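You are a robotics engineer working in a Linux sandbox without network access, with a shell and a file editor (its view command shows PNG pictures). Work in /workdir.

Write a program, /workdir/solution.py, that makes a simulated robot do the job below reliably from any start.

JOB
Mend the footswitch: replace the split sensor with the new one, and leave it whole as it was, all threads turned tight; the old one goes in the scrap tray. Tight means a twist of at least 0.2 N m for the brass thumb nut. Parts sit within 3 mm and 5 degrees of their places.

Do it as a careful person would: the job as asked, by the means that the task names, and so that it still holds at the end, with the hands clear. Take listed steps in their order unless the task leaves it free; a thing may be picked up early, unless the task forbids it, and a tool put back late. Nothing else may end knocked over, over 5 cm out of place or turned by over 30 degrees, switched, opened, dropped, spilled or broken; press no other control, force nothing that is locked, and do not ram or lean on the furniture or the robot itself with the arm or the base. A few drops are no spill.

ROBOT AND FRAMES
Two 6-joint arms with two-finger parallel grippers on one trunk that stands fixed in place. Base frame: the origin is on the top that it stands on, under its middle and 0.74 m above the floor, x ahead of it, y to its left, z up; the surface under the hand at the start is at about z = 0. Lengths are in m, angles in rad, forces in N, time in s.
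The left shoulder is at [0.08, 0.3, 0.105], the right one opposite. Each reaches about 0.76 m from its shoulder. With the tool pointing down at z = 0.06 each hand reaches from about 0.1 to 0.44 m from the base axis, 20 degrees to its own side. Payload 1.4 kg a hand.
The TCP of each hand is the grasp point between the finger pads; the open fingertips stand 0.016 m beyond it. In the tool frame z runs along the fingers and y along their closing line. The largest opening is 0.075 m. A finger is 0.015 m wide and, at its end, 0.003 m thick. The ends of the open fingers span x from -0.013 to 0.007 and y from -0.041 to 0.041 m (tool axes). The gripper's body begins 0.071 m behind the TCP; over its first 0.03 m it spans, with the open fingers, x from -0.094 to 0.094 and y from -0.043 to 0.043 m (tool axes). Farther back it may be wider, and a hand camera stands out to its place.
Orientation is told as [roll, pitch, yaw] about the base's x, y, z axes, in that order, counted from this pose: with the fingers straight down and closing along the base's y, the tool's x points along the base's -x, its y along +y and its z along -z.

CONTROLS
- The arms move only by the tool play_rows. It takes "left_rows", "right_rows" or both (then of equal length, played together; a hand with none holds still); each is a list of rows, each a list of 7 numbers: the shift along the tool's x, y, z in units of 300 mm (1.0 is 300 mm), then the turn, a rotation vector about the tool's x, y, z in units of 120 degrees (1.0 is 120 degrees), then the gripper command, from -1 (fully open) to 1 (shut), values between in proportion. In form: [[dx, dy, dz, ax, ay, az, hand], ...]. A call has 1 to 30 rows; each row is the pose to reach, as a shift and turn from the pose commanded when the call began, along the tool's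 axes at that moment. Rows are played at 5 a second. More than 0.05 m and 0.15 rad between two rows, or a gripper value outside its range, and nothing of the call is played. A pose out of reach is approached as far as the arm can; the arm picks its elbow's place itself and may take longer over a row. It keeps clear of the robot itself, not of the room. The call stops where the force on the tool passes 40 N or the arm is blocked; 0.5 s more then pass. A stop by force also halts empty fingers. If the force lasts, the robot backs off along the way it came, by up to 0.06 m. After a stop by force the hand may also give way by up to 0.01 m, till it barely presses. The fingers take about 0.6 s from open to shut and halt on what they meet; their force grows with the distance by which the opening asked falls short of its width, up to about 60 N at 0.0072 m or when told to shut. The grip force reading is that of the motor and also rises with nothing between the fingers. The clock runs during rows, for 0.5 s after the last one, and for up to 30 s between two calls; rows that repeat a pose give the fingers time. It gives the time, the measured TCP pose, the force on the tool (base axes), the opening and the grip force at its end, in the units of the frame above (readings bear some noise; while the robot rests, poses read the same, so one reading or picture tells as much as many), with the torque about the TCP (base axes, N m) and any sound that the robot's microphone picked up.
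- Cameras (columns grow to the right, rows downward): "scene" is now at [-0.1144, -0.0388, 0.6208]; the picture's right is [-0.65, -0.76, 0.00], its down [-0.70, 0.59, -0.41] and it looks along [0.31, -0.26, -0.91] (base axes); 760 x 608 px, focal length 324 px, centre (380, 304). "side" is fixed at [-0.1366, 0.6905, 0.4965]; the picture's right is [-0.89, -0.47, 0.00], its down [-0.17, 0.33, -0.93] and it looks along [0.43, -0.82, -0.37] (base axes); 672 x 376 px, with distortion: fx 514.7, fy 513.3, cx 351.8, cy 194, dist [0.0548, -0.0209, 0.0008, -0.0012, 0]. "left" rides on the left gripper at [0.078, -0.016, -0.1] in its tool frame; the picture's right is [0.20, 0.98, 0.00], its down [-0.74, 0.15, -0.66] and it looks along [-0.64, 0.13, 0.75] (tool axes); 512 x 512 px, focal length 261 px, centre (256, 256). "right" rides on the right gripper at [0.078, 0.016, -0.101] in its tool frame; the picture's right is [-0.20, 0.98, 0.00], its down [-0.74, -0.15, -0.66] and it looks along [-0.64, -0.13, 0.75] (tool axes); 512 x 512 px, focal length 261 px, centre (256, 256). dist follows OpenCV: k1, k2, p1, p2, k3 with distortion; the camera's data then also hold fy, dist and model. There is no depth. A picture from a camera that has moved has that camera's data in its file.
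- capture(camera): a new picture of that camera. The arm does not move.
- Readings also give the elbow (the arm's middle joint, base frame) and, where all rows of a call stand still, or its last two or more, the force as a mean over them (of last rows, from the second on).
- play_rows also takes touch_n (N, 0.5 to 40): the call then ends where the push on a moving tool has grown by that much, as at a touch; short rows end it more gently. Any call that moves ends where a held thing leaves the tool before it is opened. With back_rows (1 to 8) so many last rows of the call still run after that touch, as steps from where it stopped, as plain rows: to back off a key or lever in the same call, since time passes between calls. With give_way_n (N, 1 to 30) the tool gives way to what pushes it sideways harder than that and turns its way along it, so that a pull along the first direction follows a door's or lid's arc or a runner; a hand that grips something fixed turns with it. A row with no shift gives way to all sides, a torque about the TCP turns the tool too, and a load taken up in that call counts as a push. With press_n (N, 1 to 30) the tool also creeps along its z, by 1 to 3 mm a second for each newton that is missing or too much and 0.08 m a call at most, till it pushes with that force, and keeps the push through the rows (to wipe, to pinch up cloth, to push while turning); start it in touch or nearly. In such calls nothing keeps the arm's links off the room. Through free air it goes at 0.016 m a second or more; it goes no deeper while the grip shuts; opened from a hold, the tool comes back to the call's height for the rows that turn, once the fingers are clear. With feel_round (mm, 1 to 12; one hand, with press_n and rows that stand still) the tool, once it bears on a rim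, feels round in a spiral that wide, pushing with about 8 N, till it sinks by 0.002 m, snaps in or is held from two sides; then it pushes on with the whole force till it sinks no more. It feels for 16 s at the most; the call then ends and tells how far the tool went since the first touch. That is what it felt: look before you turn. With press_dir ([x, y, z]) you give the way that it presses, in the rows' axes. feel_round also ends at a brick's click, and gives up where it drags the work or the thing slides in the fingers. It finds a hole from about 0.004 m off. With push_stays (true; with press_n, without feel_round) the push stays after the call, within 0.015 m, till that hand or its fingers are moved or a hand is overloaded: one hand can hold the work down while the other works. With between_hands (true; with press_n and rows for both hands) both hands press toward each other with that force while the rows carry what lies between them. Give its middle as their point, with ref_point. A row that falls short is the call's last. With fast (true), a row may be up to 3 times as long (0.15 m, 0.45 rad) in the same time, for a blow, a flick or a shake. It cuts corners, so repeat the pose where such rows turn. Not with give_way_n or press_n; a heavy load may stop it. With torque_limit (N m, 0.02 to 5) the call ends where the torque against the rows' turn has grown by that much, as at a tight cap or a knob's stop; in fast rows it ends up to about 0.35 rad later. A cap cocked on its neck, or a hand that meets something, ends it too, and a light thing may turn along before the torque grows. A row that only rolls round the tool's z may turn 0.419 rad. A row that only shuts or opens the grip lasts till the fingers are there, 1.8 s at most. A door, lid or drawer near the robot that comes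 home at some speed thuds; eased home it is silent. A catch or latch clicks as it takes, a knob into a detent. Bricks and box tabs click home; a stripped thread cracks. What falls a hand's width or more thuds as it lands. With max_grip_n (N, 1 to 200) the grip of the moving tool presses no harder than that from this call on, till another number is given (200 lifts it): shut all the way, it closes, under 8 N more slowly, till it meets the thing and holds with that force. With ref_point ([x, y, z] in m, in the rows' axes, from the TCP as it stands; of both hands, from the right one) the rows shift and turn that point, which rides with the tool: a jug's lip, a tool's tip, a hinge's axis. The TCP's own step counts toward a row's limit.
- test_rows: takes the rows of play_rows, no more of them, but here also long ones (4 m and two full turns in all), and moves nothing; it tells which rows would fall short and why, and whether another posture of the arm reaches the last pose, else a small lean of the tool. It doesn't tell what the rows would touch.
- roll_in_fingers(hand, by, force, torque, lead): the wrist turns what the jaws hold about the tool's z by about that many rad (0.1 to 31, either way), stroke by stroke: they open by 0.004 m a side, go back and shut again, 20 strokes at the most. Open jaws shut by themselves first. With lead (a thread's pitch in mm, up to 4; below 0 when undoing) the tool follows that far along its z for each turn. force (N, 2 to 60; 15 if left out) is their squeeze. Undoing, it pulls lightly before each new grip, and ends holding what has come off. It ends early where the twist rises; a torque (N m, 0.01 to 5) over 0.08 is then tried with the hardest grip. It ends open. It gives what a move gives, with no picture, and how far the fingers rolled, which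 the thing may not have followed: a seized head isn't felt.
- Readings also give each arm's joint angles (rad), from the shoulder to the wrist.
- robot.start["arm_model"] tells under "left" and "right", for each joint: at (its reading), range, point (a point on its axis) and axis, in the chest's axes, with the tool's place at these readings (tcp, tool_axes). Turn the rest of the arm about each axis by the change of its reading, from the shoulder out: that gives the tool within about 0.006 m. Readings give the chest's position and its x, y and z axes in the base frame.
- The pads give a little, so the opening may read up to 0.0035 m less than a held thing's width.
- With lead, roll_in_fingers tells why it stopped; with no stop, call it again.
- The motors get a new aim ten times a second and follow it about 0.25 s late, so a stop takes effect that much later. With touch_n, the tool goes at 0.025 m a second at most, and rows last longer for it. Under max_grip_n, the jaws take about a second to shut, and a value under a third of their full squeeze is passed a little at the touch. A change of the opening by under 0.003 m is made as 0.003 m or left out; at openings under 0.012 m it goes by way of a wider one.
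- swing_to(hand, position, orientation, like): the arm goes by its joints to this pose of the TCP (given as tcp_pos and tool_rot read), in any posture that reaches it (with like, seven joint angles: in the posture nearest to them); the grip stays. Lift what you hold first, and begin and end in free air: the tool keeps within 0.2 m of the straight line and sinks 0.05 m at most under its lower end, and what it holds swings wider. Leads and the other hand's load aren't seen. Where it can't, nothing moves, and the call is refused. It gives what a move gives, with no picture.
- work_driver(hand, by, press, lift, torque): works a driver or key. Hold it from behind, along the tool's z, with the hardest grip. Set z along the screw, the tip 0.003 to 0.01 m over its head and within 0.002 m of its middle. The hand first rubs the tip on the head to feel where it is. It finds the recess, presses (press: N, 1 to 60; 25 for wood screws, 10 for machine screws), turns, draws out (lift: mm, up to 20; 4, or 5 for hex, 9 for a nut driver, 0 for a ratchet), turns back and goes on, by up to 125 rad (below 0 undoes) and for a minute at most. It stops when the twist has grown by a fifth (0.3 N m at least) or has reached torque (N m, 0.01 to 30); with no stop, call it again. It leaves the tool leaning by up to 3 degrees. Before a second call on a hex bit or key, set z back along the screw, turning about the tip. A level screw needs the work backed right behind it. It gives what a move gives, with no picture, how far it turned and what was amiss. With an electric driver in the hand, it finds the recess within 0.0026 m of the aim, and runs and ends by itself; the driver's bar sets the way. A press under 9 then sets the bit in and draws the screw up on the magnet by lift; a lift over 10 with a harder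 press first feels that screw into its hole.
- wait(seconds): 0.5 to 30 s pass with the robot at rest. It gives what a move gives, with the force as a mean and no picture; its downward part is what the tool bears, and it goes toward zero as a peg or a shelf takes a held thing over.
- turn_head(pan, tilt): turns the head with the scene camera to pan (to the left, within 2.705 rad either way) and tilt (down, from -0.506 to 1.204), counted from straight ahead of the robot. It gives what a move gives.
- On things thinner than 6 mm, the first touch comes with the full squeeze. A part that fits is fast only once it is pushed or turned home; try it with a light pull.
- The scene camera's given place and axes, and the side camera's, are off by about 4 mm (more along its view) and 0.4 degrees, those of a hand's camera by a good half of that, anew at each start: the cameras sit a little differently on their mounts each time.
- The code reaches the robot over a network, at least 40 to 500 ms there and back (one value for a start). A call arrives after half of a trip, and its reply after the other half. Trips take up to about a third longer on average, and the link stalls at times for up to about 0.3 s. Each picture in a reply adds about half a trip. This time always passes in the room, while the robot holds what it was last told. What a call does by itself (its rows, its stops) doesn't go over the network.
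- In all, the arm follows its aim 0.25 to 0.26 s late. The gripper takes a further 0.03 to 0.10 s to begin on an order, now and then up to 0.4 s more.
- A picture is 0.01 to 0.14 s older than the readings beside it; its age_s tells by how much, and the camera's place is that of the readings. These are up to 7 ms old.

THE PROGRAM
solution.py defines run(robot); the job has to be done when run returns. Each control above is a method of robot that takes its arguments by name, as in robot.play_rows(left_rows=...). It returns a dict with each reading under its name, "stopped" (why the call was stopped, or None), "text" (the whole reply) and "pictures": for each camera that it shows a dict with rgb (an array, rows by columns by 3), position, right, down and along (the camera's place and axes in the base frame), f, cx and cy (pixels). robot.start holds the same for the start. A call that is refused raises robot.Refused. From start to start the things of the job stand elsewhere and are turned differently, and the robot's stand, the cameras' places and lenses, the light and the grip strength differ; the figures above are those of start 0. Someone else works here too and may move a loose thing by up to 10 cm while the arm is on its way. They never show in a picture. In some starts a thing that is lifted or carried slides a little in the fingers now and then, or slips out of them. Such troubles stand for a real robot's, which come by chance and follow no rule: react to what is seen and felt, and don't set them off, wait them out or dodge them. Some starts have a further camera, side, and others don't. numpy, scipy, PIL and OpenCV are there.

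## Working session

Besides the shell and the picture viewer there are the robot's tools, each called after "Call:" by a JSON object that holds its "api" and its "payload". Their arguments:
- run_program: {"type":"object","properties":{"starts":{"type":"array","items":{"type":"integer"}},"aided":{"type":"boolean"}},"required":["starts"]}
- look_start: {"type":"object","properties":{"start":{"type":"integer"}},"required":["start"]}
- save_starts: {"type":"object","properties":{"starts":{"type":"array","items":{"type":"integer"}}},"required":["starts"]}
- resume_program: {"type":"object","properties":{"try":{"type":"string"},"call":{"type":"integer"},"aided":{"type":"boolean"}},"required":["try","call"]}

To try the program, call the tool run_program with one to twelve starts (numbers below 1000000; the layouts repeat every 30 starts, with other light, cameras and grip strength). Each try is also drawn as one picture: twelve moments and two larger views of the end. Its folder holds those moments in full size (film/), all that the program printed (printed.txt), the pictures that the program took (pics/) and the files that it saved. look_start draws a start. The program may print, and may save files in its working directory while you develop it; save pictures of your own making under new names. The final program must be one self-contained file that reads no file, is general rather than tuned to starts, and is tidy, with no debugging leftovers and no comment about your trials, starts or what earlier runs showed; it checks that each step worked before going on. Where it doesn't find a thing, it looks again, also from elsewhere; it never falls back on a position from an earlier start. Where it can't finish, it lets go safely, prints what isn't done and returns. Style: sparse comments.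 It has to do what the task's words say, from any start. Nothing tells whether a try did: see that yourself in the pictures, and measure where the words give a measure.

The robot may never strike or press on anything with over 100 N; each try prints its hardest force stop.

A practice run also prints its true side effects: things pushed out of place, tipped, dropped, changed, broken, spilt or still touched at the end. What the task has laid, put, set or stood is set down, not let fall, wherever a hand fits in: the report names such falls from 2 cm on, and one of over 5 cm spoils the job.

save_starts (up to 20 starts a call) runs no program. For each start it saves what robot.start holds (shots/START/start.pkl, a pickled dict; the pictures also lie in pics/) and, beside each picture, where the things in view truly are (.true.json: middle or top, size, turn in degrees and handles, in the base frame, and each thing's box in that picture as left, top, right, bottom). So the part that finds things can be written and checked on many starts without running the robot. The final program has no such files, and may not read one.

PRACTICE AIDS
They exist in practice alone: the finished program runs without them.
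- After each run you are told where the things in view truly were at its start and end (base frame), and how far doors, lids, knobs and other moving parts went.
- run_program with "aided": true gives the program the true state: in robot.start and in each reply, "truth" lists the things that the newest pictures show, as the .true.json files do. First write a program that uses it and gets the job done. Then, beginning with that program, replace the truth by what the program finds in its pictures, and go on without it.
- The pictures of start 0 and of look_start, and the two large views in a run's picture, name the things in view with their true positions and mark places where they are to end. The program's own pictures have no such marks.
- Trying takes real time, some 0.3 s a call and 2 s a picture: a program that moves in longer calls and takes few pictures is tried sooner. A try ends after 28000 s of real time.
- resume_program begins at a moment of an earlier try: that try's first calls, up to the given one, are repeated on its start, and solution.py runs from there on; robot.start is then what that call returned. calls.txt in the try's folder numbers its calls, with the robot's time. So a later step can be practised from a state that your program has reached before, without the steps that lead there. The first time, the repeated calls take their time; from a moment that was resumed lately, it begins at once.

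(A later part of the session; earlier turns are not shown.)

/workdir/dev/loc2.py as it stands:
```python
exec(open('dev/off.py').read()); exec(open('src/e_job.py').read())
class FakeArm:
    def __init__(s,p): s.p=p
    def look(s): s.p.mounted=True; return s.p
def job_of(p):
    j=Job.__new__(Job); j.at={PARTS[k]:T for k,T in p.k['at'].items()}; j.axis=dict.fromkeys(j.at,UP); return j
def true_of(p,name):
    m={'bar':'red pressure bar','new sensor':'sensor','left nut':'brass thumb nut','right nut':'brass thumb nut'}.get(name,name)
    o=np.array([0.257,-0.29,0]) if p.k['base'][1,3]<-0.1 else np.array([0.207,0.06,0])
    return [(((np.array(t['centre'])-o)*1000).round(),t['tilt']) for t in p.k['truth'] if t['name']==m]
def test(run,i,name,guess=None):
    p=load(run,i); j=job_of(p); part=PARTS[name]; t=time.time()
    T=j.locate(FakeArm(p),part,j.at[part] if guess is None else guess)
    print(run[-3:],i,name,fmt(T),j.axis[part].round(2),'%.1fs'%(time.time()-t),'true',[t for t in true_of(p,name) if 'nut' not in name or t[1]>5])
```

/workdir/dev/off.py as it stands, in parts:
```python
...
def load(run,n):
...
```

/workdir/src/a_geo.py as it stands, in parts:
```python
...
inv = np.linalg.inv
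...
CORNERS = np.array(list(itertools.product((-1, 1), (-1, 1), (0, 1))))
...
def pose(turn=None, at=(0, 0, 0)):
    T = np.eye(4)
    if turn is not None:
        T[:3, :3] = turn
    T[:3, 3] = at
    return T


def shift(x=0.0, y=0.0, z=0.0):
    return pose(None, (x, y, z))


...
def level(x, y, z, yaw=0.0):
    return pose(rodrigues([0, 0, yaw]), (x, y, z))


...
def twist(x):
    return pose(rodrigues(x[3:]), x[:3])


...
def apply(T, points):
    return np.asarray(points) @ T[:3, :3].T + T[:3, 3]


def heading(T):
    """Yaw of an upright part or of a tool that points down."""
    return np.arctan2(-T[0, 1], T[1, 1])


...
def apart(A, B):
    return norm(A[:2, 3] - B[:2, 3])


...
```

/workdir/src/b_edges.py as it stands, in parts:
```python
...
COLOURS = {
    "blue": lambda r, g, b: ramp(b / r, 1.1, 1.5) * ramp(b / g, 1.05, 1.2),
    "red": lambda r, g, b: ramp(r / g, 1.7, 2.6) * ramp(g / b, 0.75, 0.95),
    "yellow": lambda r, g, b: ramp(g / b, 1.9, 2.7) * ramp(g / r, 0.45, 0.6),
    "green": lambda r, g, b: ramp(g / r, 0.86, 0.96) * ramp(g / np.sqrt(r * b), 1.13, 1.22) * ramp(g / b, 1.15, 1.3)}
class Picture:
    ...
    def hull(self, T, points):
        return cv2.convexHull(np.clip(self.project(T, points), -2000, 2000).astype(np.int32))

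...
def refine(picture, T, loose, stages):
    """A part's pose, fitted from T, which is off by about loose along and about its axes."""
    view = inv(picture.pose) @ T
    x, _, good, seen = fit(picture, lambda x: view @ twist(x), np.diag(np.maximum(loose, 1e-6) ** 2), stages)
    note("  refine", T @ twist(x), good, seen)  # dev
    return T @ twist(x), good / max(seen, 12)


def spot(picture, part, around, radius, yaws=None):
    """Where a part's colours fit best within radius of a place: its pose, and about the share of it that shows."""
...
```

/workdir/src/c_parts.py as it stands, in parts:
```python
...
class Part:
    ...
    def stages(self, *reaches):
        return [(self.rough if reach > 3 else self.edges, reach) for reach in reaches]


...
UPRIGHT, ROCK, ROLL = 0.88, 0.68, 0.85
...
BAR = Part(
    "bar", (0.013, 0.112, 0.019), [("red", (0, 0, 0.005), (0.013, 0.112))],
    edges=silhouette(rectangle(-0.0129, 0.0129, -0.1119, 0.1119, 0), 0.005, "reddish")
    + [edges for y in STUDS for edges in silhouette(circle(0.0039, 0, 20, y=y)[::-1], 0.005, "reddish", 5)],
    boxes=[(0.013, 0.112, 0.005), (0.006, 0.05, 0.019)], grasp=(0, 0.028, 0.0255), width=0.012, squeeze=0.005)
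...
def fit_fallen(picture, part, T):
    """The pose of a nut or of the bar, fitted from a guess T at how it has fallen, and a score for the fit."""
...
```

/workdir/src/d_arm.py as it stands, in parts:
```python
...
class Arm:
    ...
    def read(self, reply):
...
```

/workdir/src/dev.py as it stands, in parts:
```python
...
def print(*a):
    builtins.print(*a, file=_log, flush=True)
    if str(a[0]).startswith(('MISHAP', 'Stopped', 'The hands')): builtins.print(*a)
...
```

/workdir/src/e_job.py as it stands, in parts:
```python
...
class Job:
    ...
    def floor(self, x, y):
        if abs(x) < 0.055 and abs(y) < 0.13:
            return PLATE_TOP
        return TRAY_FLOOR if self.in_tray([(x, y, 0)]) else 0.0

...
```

```bash
cd /workdir && for s in 113 119 121; do echo "#### $s"; grep -n "DROP\|MISHAP\|tumbled\|checkpoint\|pic .*tilt [1-9]" runs/030_start$s/log.txt | cut -c1-170; done
```

```text
#### 113
16:=== checkpoint survey call 8 sim 16.4 real 29
99:=== checkpoint undo0 call 55 sim 112.6 real 184
157:  pic 23 brass thumb nut [0.207, -0.037, 0.046] yaw -89.0 tilt 1 z [0.039, 0.053]
176:  pic 26 brass thumb nut [0.207, -0.037, 0.046] yaw 60.0 tilt 1 z [0.038, 0.053]
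193:  pic 28 brass thumb nut [0.207, -0.037, 0.047] yaw -149.0 tilt 1 z [0.04, 0.054]
211:  pic 31 brass thumb nut [0.243, -0.05, 0.057] yaw 67.0 tilt 1 z [0.05, 0.064]
220:=== checkpoint undo1 call 125 sim 251.7 real 445
296:  tumbled [ 590.29   19.65 -806.95] 4899.32 0.66 [ 2.89 -3.98 29.58] 0.011
372:  tumbled [ 631.01   17.86 -775.57] 8598.26 0.62 [ 3.02 -0.81 30.1 ] 0.011
455:  tumbled [-742.65   10.54  669.6 ] 4792.86 0 [ 10.05 -14.14  23.12] 0.0102
456:DROP bar [67.6 52.6 60.1|-0.2 0.3 65.3]
466:MISHAP the bar had fallen over
651:MISHAP the bar slipped out
832:  pic 43 red pressure bar [0.329, 0.205, 0.053] yaw 91.0 tilt 1 z [0.043, 0.063]
839:  pic 44 red pressure bar [0.288, 0.102, 0.053] yaw -90.0 tilt 1 z [0.041, 0.065]
848:=== checkpoint baroff call 177 sim 353.1 real 790
883:  pic 51 split sensor [0.207, 0.06, 0.05] yaw -90.0 tilt 1 z [0.042, 0.059]
909:=== checkpoint scrap call 206 sim 396.4 real 868
960:  pic 59 sensor [0.206, 0.059, 0.055] yaw -90.0 tilt 1 z [0.046, 0.064]
966:  pic 60 sensor [0.205, 0.061, 0.033] yaw -90.0 tilt 1 z [0.024, 0.041]
972:  pic 61 sensor [0.208, 0.062, 0.032] yaw -89.0 tilt 1 z [0.024, 0.04]
978:  pic 62 sensor [0.208, 0.061, 0.03] yaw -90.0 tilt 1 z [0.021, 0.039]
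984:  pic 63 sensor [0.207, 0.06, 0.03] yaw -90.0 tilt 1 z [0.021, 0.039]
990:  pic 64 sensor [0.206, 0.059, 0.024] yaw -90.0 tilt 1 z [0.016, 0.033]
995:  pic 65 sensor [0.207, 0.061, 0.022] yaw -90.0 tilt 1 z [0.013, 0.03]
1000:  pic 66 sensor [0.207, 0.061, 0.019] yaw -90.0 tilt 1 z [0.011, 0.027]
1010:=== checkpoint new call 238 sim 438.1 real 952
1037:DROP bar [-2.6 -0.7 48.2|-0.3 0.1 -0.0]
1039:MISHAP the bar slipped out
1055:  pic 72 red pressure bar [0.224, 0.069, 0.036] yaw -90.0 tilt 6 z [0.025, 0.047]
1129:  tumbled [ 679.92    5.2  -733.27] 5795.88 0.6 [20.47 14.76 27.68] 0.011
1132:  pic 73 red pressure bar [0.224, 0.069, 0.036] yaw -90.0 tilt 6 z [0.025, 0.047]
1205:  tumbled [ 568.48   16.88 -822.52] 5250.03 0.59 [20.32  8.36 27.31] 0.011
1208:  pic 74 red pressure bar [0.224, 0.069, 0.036] yaw -90.0 tilt 6 z [0.025, 0.047]
1281:  tumbled [ 605.64   20.77 -795.47] 7371.92 0.62 [20.33 15.73 28.23] 0.011
1284:  pic 75 red pressure bar [0.224, 0.069, 0.036] yaw -90.0 tilt 6 z [0.025, 0.047]
1357:  tumbled [ 612.94    5.16 -790.11] 6682.99 0.64 [20.43  3.75 27.71] 0.011
1362:  pic 76 red pressure bar [0.224, 0.069, 0.036] yaw -90.0 tilt 6 z [0.025, 0.047]
1435:  tumbled [ 616.08    7.76 -787.64] 7903.87 0.55 [20.57 10.37 27.52] 0.011
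1438:  pic 77 red pressure bar [0.224, 0.069, 0.036] yaw -90.0 tilt 6 z [0.025, 0.047]
1511:  tumbled [ 618.95    5.23 -785.41] 7158.19 0.6 [20.48 14.1  27.97] 0.011
1518:  pic 78 red pressure bar [0.225, 0.069, 0.074] yaw -90.0 tilt 7 z [0.062, 0.085]
1523:  pic 79 red pressure bar [0.225, 0.069, 0.074] yaw -90.0 tilt 7 z [0.062, 0.085]
1601:MISHAP the bar had fallen over
1636:  pic 83 red pressure bar [0.303, 0.057, 0.056] yaw -93.0 tilt 1 z [0.046, 0.066]
1643:  pic 84 red pressure bar [0.208, 0.063, 0.06] yaw -90.0 tilt 1 z [0.049, 0.07]
1649:  pic 85 red pressure bar [0.207, 0.062, 0.057] yaw -90.0 tilt 1 z [0.047, 0.067]
1656:  pic 86 red pressure bar [0.206, 0.061, 0.057] yaw -90.0 tilt 1 z [0.047, 0.067]
1775:  tumbled [ 612.41   30.47 -789.95] 6541.76 0.69 [ 3.82  8.07 28.74] 0.011
1776:MISHAP the bar does not sit in its place
1861:  tumbled [-295.47   16.04 -955.22] 5176.81 0.63 [-1.58 -0.26 22.23] 0.0102
1938:  tumbled [ 653.84   11.74 -756.55] 7806.08 0.63 [ 3.49 -0.82 29.84] 0.011
2016:  tumbled [ 619.99   12.45 -784.51] 8183.09 0.49 [ 3.51 -1.43 30.33] 0.011
2023:  pic 97 red pressure bar [0.207, 0.059, 0.072] yaw -90.0 tilt 2 z [0.062, 0.082]
2028:  pic 98 red pressure bar [0.207, 0.059, 0.072] yaw -90.0 tilt 2 z [0.062, 0.082]
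2099:  tumbled [ 332.55   -4.66 -943.07] 4664.37 0 [ 4.44 -8.04 21.02] 0.0102
2110:MISHAP the bar had fallen over
2146:  pic 102 red pressure bar [0.311, 0.064, 0.056] yaw -92.0 tilt 1 z [0.045, 0.067]
2152:  pic 103 red pressure bar [0.205, 0.06, 0.058] yaw -90.0 tilt 1 z [0.047, 0.068]
2158:  pic 104 red pressure bar [0.206, 0.061, 0.057] yaw -90.0 tilt 1 z [0.046, 0.067]
2165:  pic 105 red pressure bar [0.207, 0.061, 0.056] yaw -90.0 tilt 1 z [0.046, 0.066]
2172:  pic 106 red pressure bar [0.206, 0.061, 0.046] yaw -90.0 tilt 1 z [0.036, 0.057]
2256:  tumbled [ 617.56   13.27 -786.41] 5767.93 0.63 [ 3.53 16.05 30.01] 0.011
2257:MISHAP the bar does not sit in its place
2343:  tumbled [-441.47   10.09 -897.22] 4669.72 0.66 [-2.96 -0.19 29.47] 0.011
2420:  tumbled [ 658.45    9.12 -752.57] 7799.39 0.59 [ 3.63 -1.22 29.89] 0.011
2496:  tumbled [ 619.46   11.18 -784.95] 8177.85 0.59 [ 3.54 -1.43 30.36] 0.011
2579:  tumbled [ 445.15  -12.76 -895.37] 4959.46 0 [ 5.59  0.82 21.74] 0.0102
2591:MISHAP the bar had fallen over
2633:  pic 118 red pressure bar [0.205, 0.06, 0.056] yaw -90.0 tilt 1 z [0.046, 0.067]
2639:  pic 119 red pressure bar [0.206, 0.06, 0.057] yaw -90.0 tilt 1 z [0.046, 0.067]
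2668:=== checkpoint baron call 413 sim 705.0 real 1431
2764:  pic 131 brass thumb nut [0.205, 0.158, 0.05] yaw -36.0 tilt 1 z [0.043, 0.057]
2770:  pic 132 brass thumb nut [0.204, 0.157, 0.05] yaw -36.0 tilt 1 z [0.043, 0.057]
2776:  pic 133 brass thumb nut [0.206, 0.156, 0.057] yaw -36.0 tilt 1 z [0.05, 0.064]
2782:  pic 134 brass thumb nut [0.206, 0.157, 0.056] yaw -36.0 tilt 1 z [0.048, 0.063]
2789:  pic 135 brass thumb nut [0.207, 0.157, 0.047] yaw -34.0 tilt 1 z [0.039, 0.054]
2851:=== checkpoint nut0 call 488 sim 834.0 real 1661
2879:  pic 146 brass thumb nut [0.207, -0.037, 0.055] yaw 66.0 tilt 1 z [0.048, 0.063]
2885:  pic 147 brass thumb nut [0.207, -0.037, 0.055] yaw 66.0 tilt 1 z [0.048, 0.063]
2960:=== checkpoint nut1 call 557 sim 956.8 real 1875
#### 119
16:=== checkpoint survey call 8 sim 19.1 real 26
64:  pic 10 brass thumb nut [0.206, 0.155, 0.056] yaw -5.0 tilt 1 z [0.049, 0.064]
69:  pic 11 brass thumb nut [0.206, 0.155, 0.057] yaw -5.0 tilt 1 z [0.049, 0.064]
84:=== checkpoint undo0 call 46 sim 122.1 real 178
149:  pic 22 brass thumb nut [0.205, -0.036, 0.052] yaw 150.0 tilt 1 z [0.045, 0.059]
154:  pic 23 brass thumb nut [0.205, -0.036, 0.052] yaw 150.0 tilt 1 z [0.045, 0.059]
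160:  pic 24 brass thumb nut [0.244, -0.048, 0.054] yaw 130.0 tilt 1 z [0.046, 0.061]
169:=== checkpoint undo1 call 95 sim 249.8 real 404
245:  tumbled [ 585.14   12.38 -810.84] 4917.01 0.68 [ 3.45  4.26 29.19] 0.011
321:  tumbled [ 618.51    9.79 -785.71] 7883.42 0.6 [ 3.49  0.47 29.81] 0.011
404:  tumbled [-707.34   -5.13  706.85] 5340.07 0 [ 8.51 -8.19 23.61] 0.0102
411:DROP bar [27.1 6.8 62.6|1.4 -0.7 0.5]
415:  pic 30 red pressure bar [0.288, 0.103, 0.066] yaw -91.0 tilt 3 z [0.051, 0.082]
#### 121
16:=== checkpoint survey call 8 sim 17.7 real 30
85:=== checkpoint undo0 call 47 sim 128.3 real 193
134:  pic 20 brass thumb nut [0.256, -0.387, 0.054] yaw -9.0 tilt 1 z [0.047, 0.061]
139:  pic 21 brass thumb nut [0.256, -0.387, 0.054] yaw -9.0 tilt 1 z [0.047, 0.061]
154:=== checkpoint undo1 call 86 sim 241.5 real 401
230:  tumbled [-586.45   13.25 -809.88] 4438.96 0.64 [-3.34 -7.91 29.51] 0.011
307:  tumbled [-617.44   12.51 -786.52] 8115.18 0.6 [-3.07 22.19 30.79] 0.011
461:  tumbled [ 437.87   14.91 -898.91] 4656.54 0.63 [ 3.12 -6.   29.02] 0.011
537:  tumbled [-640.85   15.76 -767.5 ] 8152.48 0.65 [-3.39 -0.74 29.73] 0.011
613:  tumbled [ 453.83    9.62 -891.04] 7718.34 0.64 [ 3.19 -0.27 29.55] 0.011
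689:  tumbled [ 416.29    9.08 -909.19] 7528.35 0.61 [ 3.08 -0.11 28.63] 0.011
772:  tumbled [ 516.44    9.18 -856.28] 5354.61 0 [-6.1  -0.12 24.75] 0.0102
773:DROP bar [79.0 1.6 48.7|-0.0 -0.4 -0.0]
783:MISHAP the bar had fallen over
819:  pic 35 red pressure bar [0.365, -0.289, 0.055] yaw -90.0 tilt 1 z [0.045, 0.064]
825:  pic 36 red pressure bar [0.341, -0.25, 0.053] yaw -90.0 tilt 1 z [0.043, 0.063]
834:=== checkpoint baroff call 136 sim 351.6 real 600
850:  pic 39 split sensor [0.256, -0.29, 0.019] yaw -90.0 tilt 1 z [0.011, 0.028]
865:  pic 41 split sensor [0.218, -0.569, 0.055] yaw -70.0 tilt 1 z [0.047, 0.063]
883:=== checkpoint scrap call 154 sim 380.3 real 645
911:  pic 47 sensor [0.256, -0.289, 0.057] yaw 90.0 tilt 1 z [0.048, 0.066]
923:  pic 49 sensor [0.255, -0.29, 0.03] yaw 90.0 tilt 1 z [0.022, 0.038]
929:  pic 50 sensor [0.256, -0.289, 0.032] yaw 90.0 tilt 1 z [0.024, 0.04]
935:  pic 51 sensor [0.256, -0.289, 0.021] yaw 90.0 tilt 1 z [0.012, 0.029]
940:  pic 52 sensor [0.256, -0.289, 0.019] yaw 90.0 tilt 1 z [0.011, 0.027]
950:=== checkpoint new call 179 sim 422.1 real 710
977:DROP bar [40.5 18.7 50.0|0.1 -0.1 -0.1]
979:MISHAP the bar slipped out
995:  pic 58 red pressure bar [0.36, -0.261, 0.01] yaw -83.0 tilt 117 z [-0.006, 0.026]
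1001:  pic 59 red pressure bar [0.36, -0.261, 0.01] yaw -83.0 tilt 117 z [-0.006, 0.026]
1006:  pic 60 red pressure bar [0.36, -0.261, 0.01] yaw -83.0 tilt 117 z [-0.006, 0.026]
1011:  pic 61 red pressure bar [0.36, -0.261, 0.01] yaw -83.0 tilt 117 z [-0.006, 0.026]
1016:  pic 62 red pressure bar [0.36, -0.261, 0.01] yaw -83.0 tilt 117 z [-0.006, 0.026]
1021:  pic 63 red pressure bar [0.36, -0.261, 0.01] yaw -83.0 tilt 117 z [-0.006, 0.026]
1029:  pic 64 red pressure bar [0.36, -0.261, 0.01] yaw -83.0 tilt 117 z [-0.006, 0.026]
1034:  pic 65 red pressure bar [0.36, -0.261, 0.01] yaw -83.0 tilt 117 z [-0.006, 0.026]
1038:  pic 66 red pressure bar [0.36, -0.261, 0.01] yaw -83.0 tilt 117 z [-0.006, 0.026]
1113:  tumbled [-892.39 -120.92 -434.77] 4002.94 0.44 [102.63  27.11   5.21] 0.0
1117:  pic 67 red pressure bar [0.36, -0.261, 0.01] yaw -83.0 tilt 117 z [-0.006, 0.026]
1192:  tumbled [-894.94 -109.8  -432.46] 5289.88 0.46 [103.55  27.86   8.43] 0.0
1199:  pic 68 red pressure bar [0.361, -0.261, 0.054] yaw -82.0 tilt 100 z [0.039, 0.069]
1204:  pic 69 red pressure bar [0.361, -0.261, 0.054] yaw -82.0 tilt 100 z [0.039, 0.069]
1275:  tumbled [-991.18 -132.37   -5.88] 2119.79 0 [100.69   6.68  10.45] 0.0
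1285:MISHAP the bar had fallen over
1391:  pic 73 red pressure bar [0.351, -0.292, 0.054] yaw 91.0 tilt 1 z [0.045, 0.064]
1503:=== checkpoint baron call 271 sim 611.7 real 1098
1532:  pic 84 brass thumb nut [0.257, -0.194, 0.055] yaw -86.0 tilt 1 z [0.048, 0.063]
1545:  pic 86 brass thumb nut [0.254, -0.194, 0.053] yaw -86.0 tilt 1 z [0.046, 0.06]
1566:  pic 89 brass thumb nut [0.254, -0.193, 0.052] yaw -86.0 tilt 1 z [0.045, 0.06]
1637:=== checkpoint nut0 call 346 sim 777.1 real 1379
1737:=== checkpoint nut1 call 407 sim 915.9 real 1597
```

```bash
cd /workdir && nproc && cat > dev/barbench.py <<'E'
exec(open('dev/loc2.py').read())
import glob,os
from multiprocessing import Pool
QUIET=True
def overlap(p,T):
    inside=np.zeros_like(p.hidden)
    for box in BAR.boxes: cv2.fillPoly(inside,[p.hull(inv(p.pose)@T,CORNERS*box)],1)
    red=COLOURS["red"](*(q[inside>p.hidden]+5 for q in p.planes))
    return (red-0.5).sum()
def work(a):
    run,n=a
    p=load(run,n); tr=[t for t in p.k['truth'] or [] if t['name']=='red pressure bar']
    if not tr or p.k['load']: return None
    j=job_of(p); part=BAR; guess=j.at[BAR]
    o=np.array([0.257,-0.29,0]) if p.k['base'][1,3]<-0.1 else np.array([0.207,0.06,0])
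    if int(run[-3:])%30 in (9,24): o[1]=-0.34
    c=np.array(tr[0]['centre'])-o
    T=j.spot(p,part,guess,0.025)
    if T is None or apart(T,guess)>0.02: T=j.spot(p,part,guess,0.12)
    if T is None: return run,n,tr[0]['tilt'],'nospot'
    ray = apply(T, (0, 0, 0.005)) - p.pose[:3, 3]
    free, share = None, 0.2
    for z in [T[2, 3]] + [z for z in (0.003, 0.018, 0.034) if abs(z - T[2, 3]) > 0.007]:
        other, more = refine(p, shift(*ray * (z - T[2, 3]) / ray[2]) @ T,(0.006, 0.006, 0.012, 0.08, 0.02, 0.05),part.stages(12, 8, 5, 3, 2, 2))
        if more > share + 0.1: free, share = other, more
        if share > 0.55: break
    eye=p.pose[:3,3]; z=j.floor(*T[:2,3]); middle=eye+ray*(z+0.011-eye[2])/ray[2]
    R=[]
    for along,tilt in itertools.product((0, 0.013, -0.013, 0.026, -0.026),(0, 1, -1, 1.57, -1.57, 2.4, -2.4)):
        g=level(*middle,heading(T))@twist([0,along,0,0,tilt,0])@shift(z=-0.0095)
        R.append(fit_fallen(p,BAR,g))
    R=[r for r in R if r[0][2,2]<UPRIGHT]
    b=max(R,key=lambda r:r[1])
    return run,n,tr[0]['tilt'],dict(share=share,up=0 if free is None else overlap(p,free),free=free,fall=b[1],T=b[0],c=c)
jobs=[]
for r in sorted(glob.glob('runs/030_*')+glob.glob('runs/029_*')+glob.glob('runs/025_*')+glob.glob('runs/024_*')):
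    log=open(r+'/log.txt').read().split('\n')
    for i,l in enumerate(log):
        if l.startswith('  spot bar') and log[i-1].startswith('  pic'): jobs.append((os.path.basename(r),int(log[i-1].split()[1])))
print(len(jobs))
with Pool(os.cpu_count()) as P: R=[r for r in P.map(work,jobs,1) if r]
pickle.dump(R,open('/tmp/barbench.pkl','wb'))
E
OMP_NUM_THREADS=1 OPENBLAS_NUM_THREADS=1 python3 dev/barbench.py && python3 - <<'E'
import pickle,numpy as np
np.set_printoptions(precision=2,suppress=True)
R=pickle.load(open('/tmp/barbench.pkl','rb'))
up=[r for r in R if r[2]<25 and r[3]!='nospot']; 
print(len(up),'upright; share quantiles',np.quantile([r[3]['share'] for r in up],[0,0.02,0.1,0.5,1]))
print('ratio',np.quantile([r[3]['fall']/max(1,r[3]['up']) for r in up],[0,0.5,0.9,0.98,1]))
for r in R:
    d=r[3]
    if d=='nospot': print(r); continue
    if r[2]>=25 or d['fall']>0.98*d['up'] or d['share']<0.45: print(r[0],r[1],r[2],'share %.2f up %d fall %d'%(d['share'],d['up'],d['fall']),d['T'][:3,2],d['c']*1000,None if d['free'] is None else d['free'][:3,3]*1000)
E
```

```text
2
266
Still running in the background as job /tmp/bash_jobs.1000/4ac50c710fb1 (pid 7909).
```

```bash
cat /tmp/bash_jobs.1000/4ac50c710fb1/stdout /tmp/bash_jobs.1000/4ac50c710fb1/stderr | cut -c1-170 | awk 'NR<6 || 1' | head -150
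```

```text
2
266
185 upright; share quantiles [0.37 0.49 0.55 0.66 0.87]
ratio [0.8  0.95 1.01 1.06 1.21]
024_start131 51 0 share 0.79 up 4461 fall 4431 [ 0.58 -0.01 -0.82] [85. 41. 10.] [85.2  40.87 -0.87]
024_start144 59 0 share 0.60 up 6354 fall 6416 [-0.62  0.04 -0.78] [-1.  1. 37.] [-0.46  1.06 26.41]
024_start146 59 0 share 0.84 up 5104 fall 5031 [ 0.58 -0.   -0.81] [81. 49. 10.] [81.37 48.55  0.15]
024_start149 25 0 share 0.68 up 5647 fall 5639 [ 0.59  0.02 -0.81] [ 0.  0. 37.] [ 0.22 -0.08 26.55]
024_start149 26 0 share 0.66 up 7476 fall 7497 [ 0.63  0.01 -0.78] [ 0.  0. 37.] [ 0.27 -0.16 26.6 ]
024_start149 54 0 share 0.63 up 7879 fall 7918 [ 0.63 -0.02 -0.78] [84. 42. 10.] [83.56 41.84 -0.23]
024_start153 59 0 share 0.61 up 5737 fall 5665 [-0.6   0.03 -0.8 ] [-1.  0. 37.] [-0.5  -0.61 27.02]
025_start175 45 0 share 0.79 up 4363 fall 4343 [-0.59 -0.01 -0.81] [82. 41. 10.] [82.79 40.49 -0.45]
025_start178 47 0 share 0.79 up 4488 fall 4561 [-0.57 -0.01 -0.82] [81. 42. 10.] [82.03 41.31 -0.18]
025_start178 48 0 share 0.80 up 6348 fall 6322 [ 0.86  0.01 -0.5 ] [ 89. 119.  10.] [ 89.33 104.98   0.37]
025_start178 49 0 share 0.79 up 4738 fall 4689 [-0.57 -0.02 -0.82] [ 90. 125.  10.] [ 91.2  124.71  -0.34]
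029_start106 40 26 share 0.56 up 3711 fall 3675 [-0.67  0.03 -0.74] [70. 30. 14.] [67.34 29.33  4.21]
029_start106 41 26 share 0.42 up 4116 fall 4071 [-0.58  0.01 -0.82] [70. 30. 14.] [67.16 29.21  3.65]
029_start106 42 26 share 0.34 up 5966 fall 5953 [-0.61  0.01 -0.79] [70. 30. 14.] [67.25 29.35  5.51]
029_start108 46 81 share 0.48 up 2138 fall 3069 [0.99 0.   0.15] [27.  9. 25.] [18.62  5.19 -9.78]
029_start108 47 81 share 0.44 up 982 fall 2911 [0.99 0.   0.12] [27.  9. 25.] [ 33.03   4.81 -18.55]
029_start108 48 81 share 0.30 up 237 fall 2956 [ 0.99 -0.    0.12] [27.  9. 25.] [28.02 25.43  2.47]
029_start108 49 81 share 0.44 up 993 fall 2276 [0.99 0.   0.15] [27.  9. 25.] [ 24.81   6.28 -15.3 ]
029_start108 50 81 share 0.48 up -109 fall 2717 [ 0.97 -0.    0.23] [27.  9. 25.] [23.78 28.15 24.14]
029_start108 51 81 share 0.45 up 1606 fall 2810 [0.99 0.   0.17] [27.  9. 25.] [ 22.56   3.81 -14.76]
029_start108 52 81 share 0.48 up 42 fall 1591 [0.95 0.   0.32] [27.  9. 25.] [24.29 23.75 23.5 ]
029_start108 53 81 share 0.54 up 1322 fall 2504 [ 0.99 -0.    0.17] [27.  9. 25.] [ 23.57   5.3  -14.04]
('029_start108', 54, 81, 'nospot')
029_start108 55 81 share 0.53 up 1462 fall 2590 [1.   0.   0.06] [27.  9. 25.] [ 23.38   3.08 -14.73]
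029_start108 56 81 share 0.47 up 995 fall 1908 [0.99 0.   0.1 ] [27.  9. 25.] [25.86 17.99 22.17]
029_start108 57 81 share 0.42 up 791 fall 2182 [ 1.    0.   -0.03] [27.  9. 25.] [ 27.6   32.29 -11.99]
029_start108 58 81 share 0.49 up 2865 fall 3349 [0.99 0.   0.16] [27.  9. 25.] [ 41.34  20.49 -45.27]
029_start108 59 81 share 0.42 up 1015 fall 2190 [ 0.99 -0.    0.15] [27.  9. 25.] [ 24.28   5.33 -15.53]
029_start119 42 59 share 0.43 up 2106 fall 2937 [ 0.81  0.   -0.58] [21.  5. 27.] [18.93  4.16 20.71]
029_start119 43 59 share 0.47 up 2689 fall 3837 [0.87 0.   0.49] [21.  5. 27.] [24.17  0.86  5.05]
029_start119 44 59 share 0.36 up 2678 fall 3924 [0.87 0.   0.49] [21.  5. 27.] [20.05  4.31 17.52]
029_start119 45 59 share 0.33 up 3706 fall 5190 [ 0.87 -0.    0.49] [21.  5. 27.] [17.91  7.12  9.96]
029_start119 46 59 share 0.33 up 3904 fall 4484 [ 0.86 -0.01  0.51] [21.  5. 27.] [20.96  1.31  5.85]
029_start119 47 50 share 0.33 up 5204 fall 6529 [ 0.79 -0.01  0.62] [22.  5. 27.] [19.47 -2.58  2.61]
029_start119 49 47 share 0.37 up 3667 fall 4703 [0.75 0.   0.66] [23.  5. 27.] [20.71  4.16 24.91]
029_start119 50 47 share 0.31 up 4206 fall 5650 [ 0.76 -0.    0.65] [23.  5. 27.] [21.86 -2.37 19.76]
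029_start119 51 47 share 0.20 up 0 fall 6450 [ 0.75 -0.    0.66] [23.  5. 27.] None
029_start119 52 47 share 0.37 up 3596 fall 4693 [ 0.75 -0.01  0.66] [23.  5. 27.] [23.6   4.83 16.1 ]
029_start119 53 47 share 0.39 up 3373 fall 4218 [0.75 0.   0.66] [23.  5. 27.] [20.89  3.62 22.96]
029_start119 54 47 share 0.30 up 4446 fall 5496 [ 0.75 -0.01  0.66] [23.  5. 27.] [20.81  3.09 24.22]
029_start119 55 47 share 0.36 up 3319 fall 4302 [0.75 0.01 0.66] [22.  5. 27.] [20.74  4.32 24.62]
029_start119 56 47 share 0.32 up 4179 fall 5664 [ 0.75 -0.    0.66] [22.  5. 27.] [21.03 -0.05 22.71]
029_start119 57 47 share 0.33 up 4368 fall 6073 [ 0.75 -0.    0.66] [22.  5. 27.] [20.74 11.69 24.62]
029_start119 58 47 share 0.30 up 3543 fall 5024 [0.75 0.   0.67] [22.  5. 27.] [ 20.32 -14.12  -6.62]
029_start119 59 47 share 0.37 up 4070 fall 5290 [0.75 0.   0.66] [22.  5. 27.] [20.78  1.33 24.64]
029_start119 60 47 share 0.33 up 4461 fall 5969 [0.75 0.   0.66] [22.  5. 27.] [20.67 17.45 25.56]
029_start119 61 47 share 0.34 up 3727 fall 4648 [0.75 0.   0.66] [22.  5. 27.] [21.08  4.11 23.74]
029_start119 62 47 share 0.32 up 3874 fall 5633 [0.75 0.   0.66] [22.  5. 27.] [20.81 14.48 24.38]
029_start119 63 47 share 0.44 up 2858 fall 3897 [ 0.76 -0.01  0.65] [22.  5. 27.] [23.98  6.92 15.58]
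029_start119 64 47 share 0.46 up 3112 fall 3920 [0.75 0.   0.66] [22.  5. 27.] [20.56  3.21 25.76]
029_start119 65 47 share 0.35 up 4240 fall 5944 [0.75 0.   0.66] [22.  5. 27.] [20.57 13.81 25.59]
029_start119 66 47 share 0.34 up 3187 fall 4858 [0.75 0.   0.66] [22.  5. 27.] [20.56  7.97 25.52]
029_start119 67 47 share 0.34 up 4155 fall 5330 [0.75 0.   0.66] [22.  5. 27.] [20.73  3.33 25.01]
029_start119 68 47 share 0.30 up 4266 fall 5972 [0.75 0.   0.66] [22.  5. 27.] [20.7  10.78 25.12]
029_start119 69 47 share 0.39 up 4029 fall 5230 [0.75 0.   0.66] [22.  5. 27.] [20.93  4.19 24.08]
029_start119 70 47 share 0.30 up 3902 fall 5632 [ 0.75 -0.    0.66] [22.  5. 27.] [20.56 14.25 25.39]
029_start119 71 47 share 0.20 up 0 fall 5110 [0.75 0.   0.66] [22.  5. 27.] None
029_start119 72 47 share 0.59 up 3388 fall 4373 [ 0.75 -0.01  0.66] [22.  5. 27.] [20.53 21.77 25.33]
029_start119 73 47 share 0.35 up 3784 fall 5447 [0.75 0.   0.66] [22.  5. 27.] [20.59 15.59 25.9 ]
029_start119 74 47 share 0.31 up 3217 fall 4738 [0.75 0.   0.66] [22.  5. 27.] [22.08 -6.57 19.24]
029_start119 75 47 share 0.37 up 3657 fall 4585 [0.75 0.   0.66] [22.  5. 27.] [20.73  3.83 24.67]
029_start119 76 47 share 0.35 up 4563 fall 5822 [ 0.75 -0.    0.66] [22.  5. 27.] [20.74  3.29 25.16]
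029_start119 77 47 share 0.39 up 3011 fall 4359 [0.75 0.01 0.66] [22.  5. 27.] [20.72 11.84 23.76]
029_start119 78 47 share 0.33 up 3496 fall 5087 [0.75 0.   0.66] [22.  5. 27.] [21.83 -6.54 20.36]
029_start119 79 47 share 0.43 up 3536 fall 4447 [0.75 0.01 0.67] [22.  5. 27.] [20.72  9.72 23.31]
029_start119 80 47 share 0.31 up 3874 fall 5153 [0.75 0.   0.66] [22.  5. 27.] [20.96  4.75 23.43]
029_start119 81 47 share 0.30 up 3809 fall 5685 [0.75 0.   0.66] [22.  5. 27.] [20.69 13.82 25.07]
029_start119 82 47 share 0.33 up 2809 fall 4915 [0.75 0.   0.66] [22.  5. 27.] [20.64 13.3  25.39]
029_start119 83 47 share 0.39 up 3133 fall 3897 [0.76 0.   0.65] [22.  5. 27.] [20.97  4.46 22.52]
029_start119 84 47 share 0.33 up 4402 fall 5619 [ 0.75 -0.    0.66] [22.  5. 27.] [21.17  5.23 22.35]
029_start119 85 48 share 0.31 up 3064 fall 4074 [0.77 0.01 0.64] [22.  5. 27.] [21.03  4.38 21.05]
029_start119 86 48 share 0.34 up 3930 fall 5745 [0.77 0.   0.64] [22.  5. 27.] [20.18 -9.45 -4.96]
029_start119 87 40 share 0.35 up 5902 fall 7244 [0.69 0.01 0.72] [24.  5. 27.] [22.89  1.41 23.05]
029_start119 88 40 share 0.31 up 5209 fall 6446 [ 0.69 -0.01  0.72] [25.  5. 27.] [22.33 14.99 26.97]
029_start119 89 40 share 0.32 up 3159 fall 5056 [ 0.68 -0.    0.74] [25.  5. 27.] [22.36 12.92 27.59]
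029_start119 90 40 share 0.37 up 3477 fall 4175 [0.68 0.   0.73] [25.  5. 27.] [22.64  4.66 23.53]
029_start119 91 40 share 0.36 up 4276 fall 5972 [ 0.68 -0.    0.73] [25.  5. 27.] [22.3  15.81 27.12]
029_start119 92 40 share 0.31 up 3062 fall 5145 [ 0.68 -0.    0.73] [25.  5. 27.] [22.16 14.34 27.85]
029_start121 51 0 share 0.49 up 3018 fall 2997 [ 0.2  -0.01 -0.98] [25.  7. 35.] [23.27  4.73 18.96]
029_start121 52 0 share 0.55 up 5193 fall 5133 [-0.58  0.02 -0.81] [25.  7. 35.] [25.64  6.85 24.81]
030_start108 29 79 share 0.40 up 1742 fall 2610 [0.98 0.   0.2 ] [29.  8. 26.] [ 19.6    5.03 -14.97]
030_start108 30 79 share 0.30 up 1024 fall 2645 [0.99 0.   0.11] [29.  8. 26.] [31.23 -6.48 -8.13]
030_start108 31 79 share 0.53 up 1226 fall 3309 [1.   0.   0.07] [29.  8. 26.] [ 32.01  -8.5  -11.02]
030_start108 32 79 share 0.33 up 1133 fall 3684 [0.99 0.   0.11] [29.  8. 26.] [32.53  1.61 -7.16]
030_start108 80 0 share 0.79 up 5677 fall 5652 [-0.52 -0.04 -0.85] [78. 45. 10.] [78.01 45.37  0.18]
030_start108 84 3 share 0.66 up 5332 fall 5328 [ 0.72  0.07 -0.69] [37. 19. 31.] [39.65 12.59 18.25]
030_start108 85 3 share 0.86 up 5595 fall 5544 [ 0.56  0.09 -0.82] [37. 19. 31.] [37.61 19.78 20.87]
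030_start108 86 3 share 0.77 up 7861 fall 7835 [ 0.61  0.09 -0.79] [37. 19. 31.] [37.54 19.63 21.14]
030_start113 33 0 share 0.62 up 8341 fall 8598 [ 0.63  0.02 -0.78] [-1.  1. 37.] [-0.19 -1.89 26.1 ]
030_start113 36 0 share 0.73 up 4637 fall 4610 [ 0.55  0.   -0.84] [123. 147.  10.] [124.26 147.34  -0.9 ]
030_start113 69 0 share 0.75 up 7005 fall 7007 [ 0.63  0.01 -0.78] [83. 41. 10.] [83.55 39.23 -1.75]
030_start113 72 6 share 0.60 up 4996 fall 5795 [ 0.68  0.01 -0.73] [17.  9. 36.] [17.98 -1.68 21.15]
030_start113 73 6 share 0.59 up 4950 fall 5250 [ 0.57  0.02 -0.82] [17.  9. 36.] [17.01  3.28 23.26]
030_start113 74 6 share 0.62 up 6883 fall 7371 [ 0.61  0.02 -0.8 ] [17.  9. 36.] [17.09  1.42 23.79]
030_start113 75 6 share 0.64 up 6651 fall 6682 [ 0.61  0.01 -0.79] [17.  9. 36.] [17.23  3.42 23.5 ]
030_start113 76 6 share 0.55 up 6523 fall 7903 [ 0.62  0.01 -0.79] [17.  9. 36.] [17.35 -5.06 22.78]
030_start113 77 6 share 0.60 up 6532 fall 7158 [ 0.62  0.01 -0.79] [17.  9. 36.] [17.29  0.07 23.27]
030_start113 81 0 share 0.80 up 6948 fall 6903 [ 0.62 -0.02 -0.78] [97. -3. 10.] [96.5  -3.96 -2.04]
030_start113 94 0 share 0.63 up 5140 fall 5176 [-0.3   0.02 -0.96] [ 0.  0. 37.] [ 0.05 -0.3  26.91]
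030_start113 95 0 share 0.63 up 7738 fall 7806 [ 0.65  0.01 -0.76] [ 0.  0. 37.] [ 0.49 -0.44 24.96]
030_start113 96 0 share 0.49 up 7981 fall 8183 [ 0.62  0.01 -0.78] [ 0.  0. 37.] [ 1.14 -0.18 22.07]
030_start113 109 0 share 0.66 up 4716 fall 4669 [-0.44  0.01 -0.9 ] [ 0.  0. 37.] [ 0.21 -0.67 26.3 ]
030_start113 110 0 share 0.59 up 7708 fall 7799 [ 0.66  0.01 -0.75] [ 0.  0. 37.] [ 0.31 -0.48 26.38]
030_start113 111 0 share 0.59 up 8203 fall 8177 [ 0.62  0.01 -0.78] [ 0.  0. 37.] [ 0.35 -0.51 25.91]
030_start113 114 0 share 0.82 up 5210 fall 5115 [-0.43  0.02 -0.9 ] [99.  6. 10.] [98.4   5.11 -2.22]
030_start119 26 0 share 0.60 up 7894 fall 7883 [ 0.62  0.01 -0.79] [ 0.  1. 37.] [ 0.31  0.77 25.52]
030_start121 24 0 share 0.60 up 8220 fall 8115 [-0.62  0.01 -0.79] [-1.  0. 37.] [ 0.03 -2.77 26.26]
030_start121 25 0 share 0.61 up 4089 fall 4022 [-0.57  0.01 -0.82] [-1.  0. 37.] [-0.09 -2.24 25.61]
030_start121 27 0 share 0.65 up 8204 fall 8152 [-0.64  0.02 -0.77] [-1.  0. 37.] [-0.13 -0.02 26.09]
030_start121 28 0 share 0.64 up 7772 fall 7718 [ 0.45  0.01 -0.89] [-1.  0. 37.] [-0.13  0.1  25.46]
030_start121 29 0 share 0.61 up 7499 fall 7528 [ 0.42  0.01 -0.91] [-1.  0. 37.] [-0.27  0.1  24.99]
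030_start121 32 0 share 0.73 up 4717 fall 4668 [ 0.48  0.01 -0.88] [108.   0.  10.] [109.42   0.12   0.43]
030_start121 54 0 share 0.76 up 4832 fall 4783 [ 0.43  0.01 -0.9 ] [83. 41. 10.] [83.83 40.5  -1.69]
('030_start121', 58, 117, 'nospot')
030_start121 59 117 share 0.35 up 176 fall 1239 [-0.7  -0.08 -0.71] [103.  29.  10.] [101.7   26.99  10.53]
030_start121 60 117 share 0.32 up -609 fall 1610 [-0.85 -0.11 -0.52] [103.  29.  10.] [101.09  24.43   9.44]
030_start121 61 117 share 0.41 up 436 fall 2353 [-0.86 -0.11 -0.49] [103.  29.  10.] [95.48 60.17  9.03]
030_start121 62 117 share 0.37 up 901 fall 1343 [-0.85 -0.1  -0.52] [103.  29.  10.] [103.68 -21.31  14.26]
('030_start121', 63, 117, 'nospot')
('030_start121', 64, 117, 'nospot')
030_start121 65 117 share 0.33 up 507 fall 1137 [-0.88 -0.11 -0.46] [103.  29.  10.] [102.87  24.7   11.56]
030_start121 66 117 share 0.44 up 3082 fall 3983 [-0.9  -0.12 -0.43] [103.  29.  10.] [103.87  27.52  -1.36]
030_start121 67 117 share 0.46 up 3868 fall 5289 [-0.89 -0.11 -0.43] [103.  29.  10.] [104.7   28.25  -0.86]
030_start129 27 0 share 0.54 up 7527 fall 7602 [ 0.43  0.02 -0.9 ] [-1.  0. 37.] [ 0.3  -1.01 24.18]
030_start129 28 0 share 0.56 up 7782 fall 7913 [ 0.38  0.02 -0.92] [-1.  0. 37.] [-0.34 -1.   22.6 ]
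030_start129 56 0 share 0.66 up 4816 fall 4755 [-0.59  0.01 -0.81] [81. 44. 10.] [82.95 43.36 -1.05]
030_start129 60 20 share 0.59 up 4581 fall 4672 [-0.5   0.01 -0.87] [20. 12. 33.] [22.6  11.72 12.8 ]
030_start129 61 20 share 0.37 up 3987 fall 4188 [-0.59  0.   -0.81] [20. 12. 33.] [21.13  7.71 11.86]
030_start129 62 20 share 0.39 up 5196 fall 5293 [-0.59  0.   -0.81] [20. 12. 33.] [21.89 10.72 15.73]
030_start129 63 20 share 0.37 up 7065 fall 7427 [-0.69 -0.01 -0.73] [20. 12. 33.] [20.77  7.24 13.95]
030_start129 78 0 share 0.55 up 5007 fall 5026 [-0.58  0.02 -0.81] [-1.  1. 37.] [-1.01  0.96 22.93]
030_start129 79 0 share 0.50 up 7680 fall 7943 [-0.62  0.02 -0.78] [-1.  1. 37.] [-1.82  1.25 20.09]
030_start129 82 0 share 0.63 up 4593 fall 4542 [ 0.51  0.   -0.86] [113.   1.  10.] [114.72   0.14   0.17]
```

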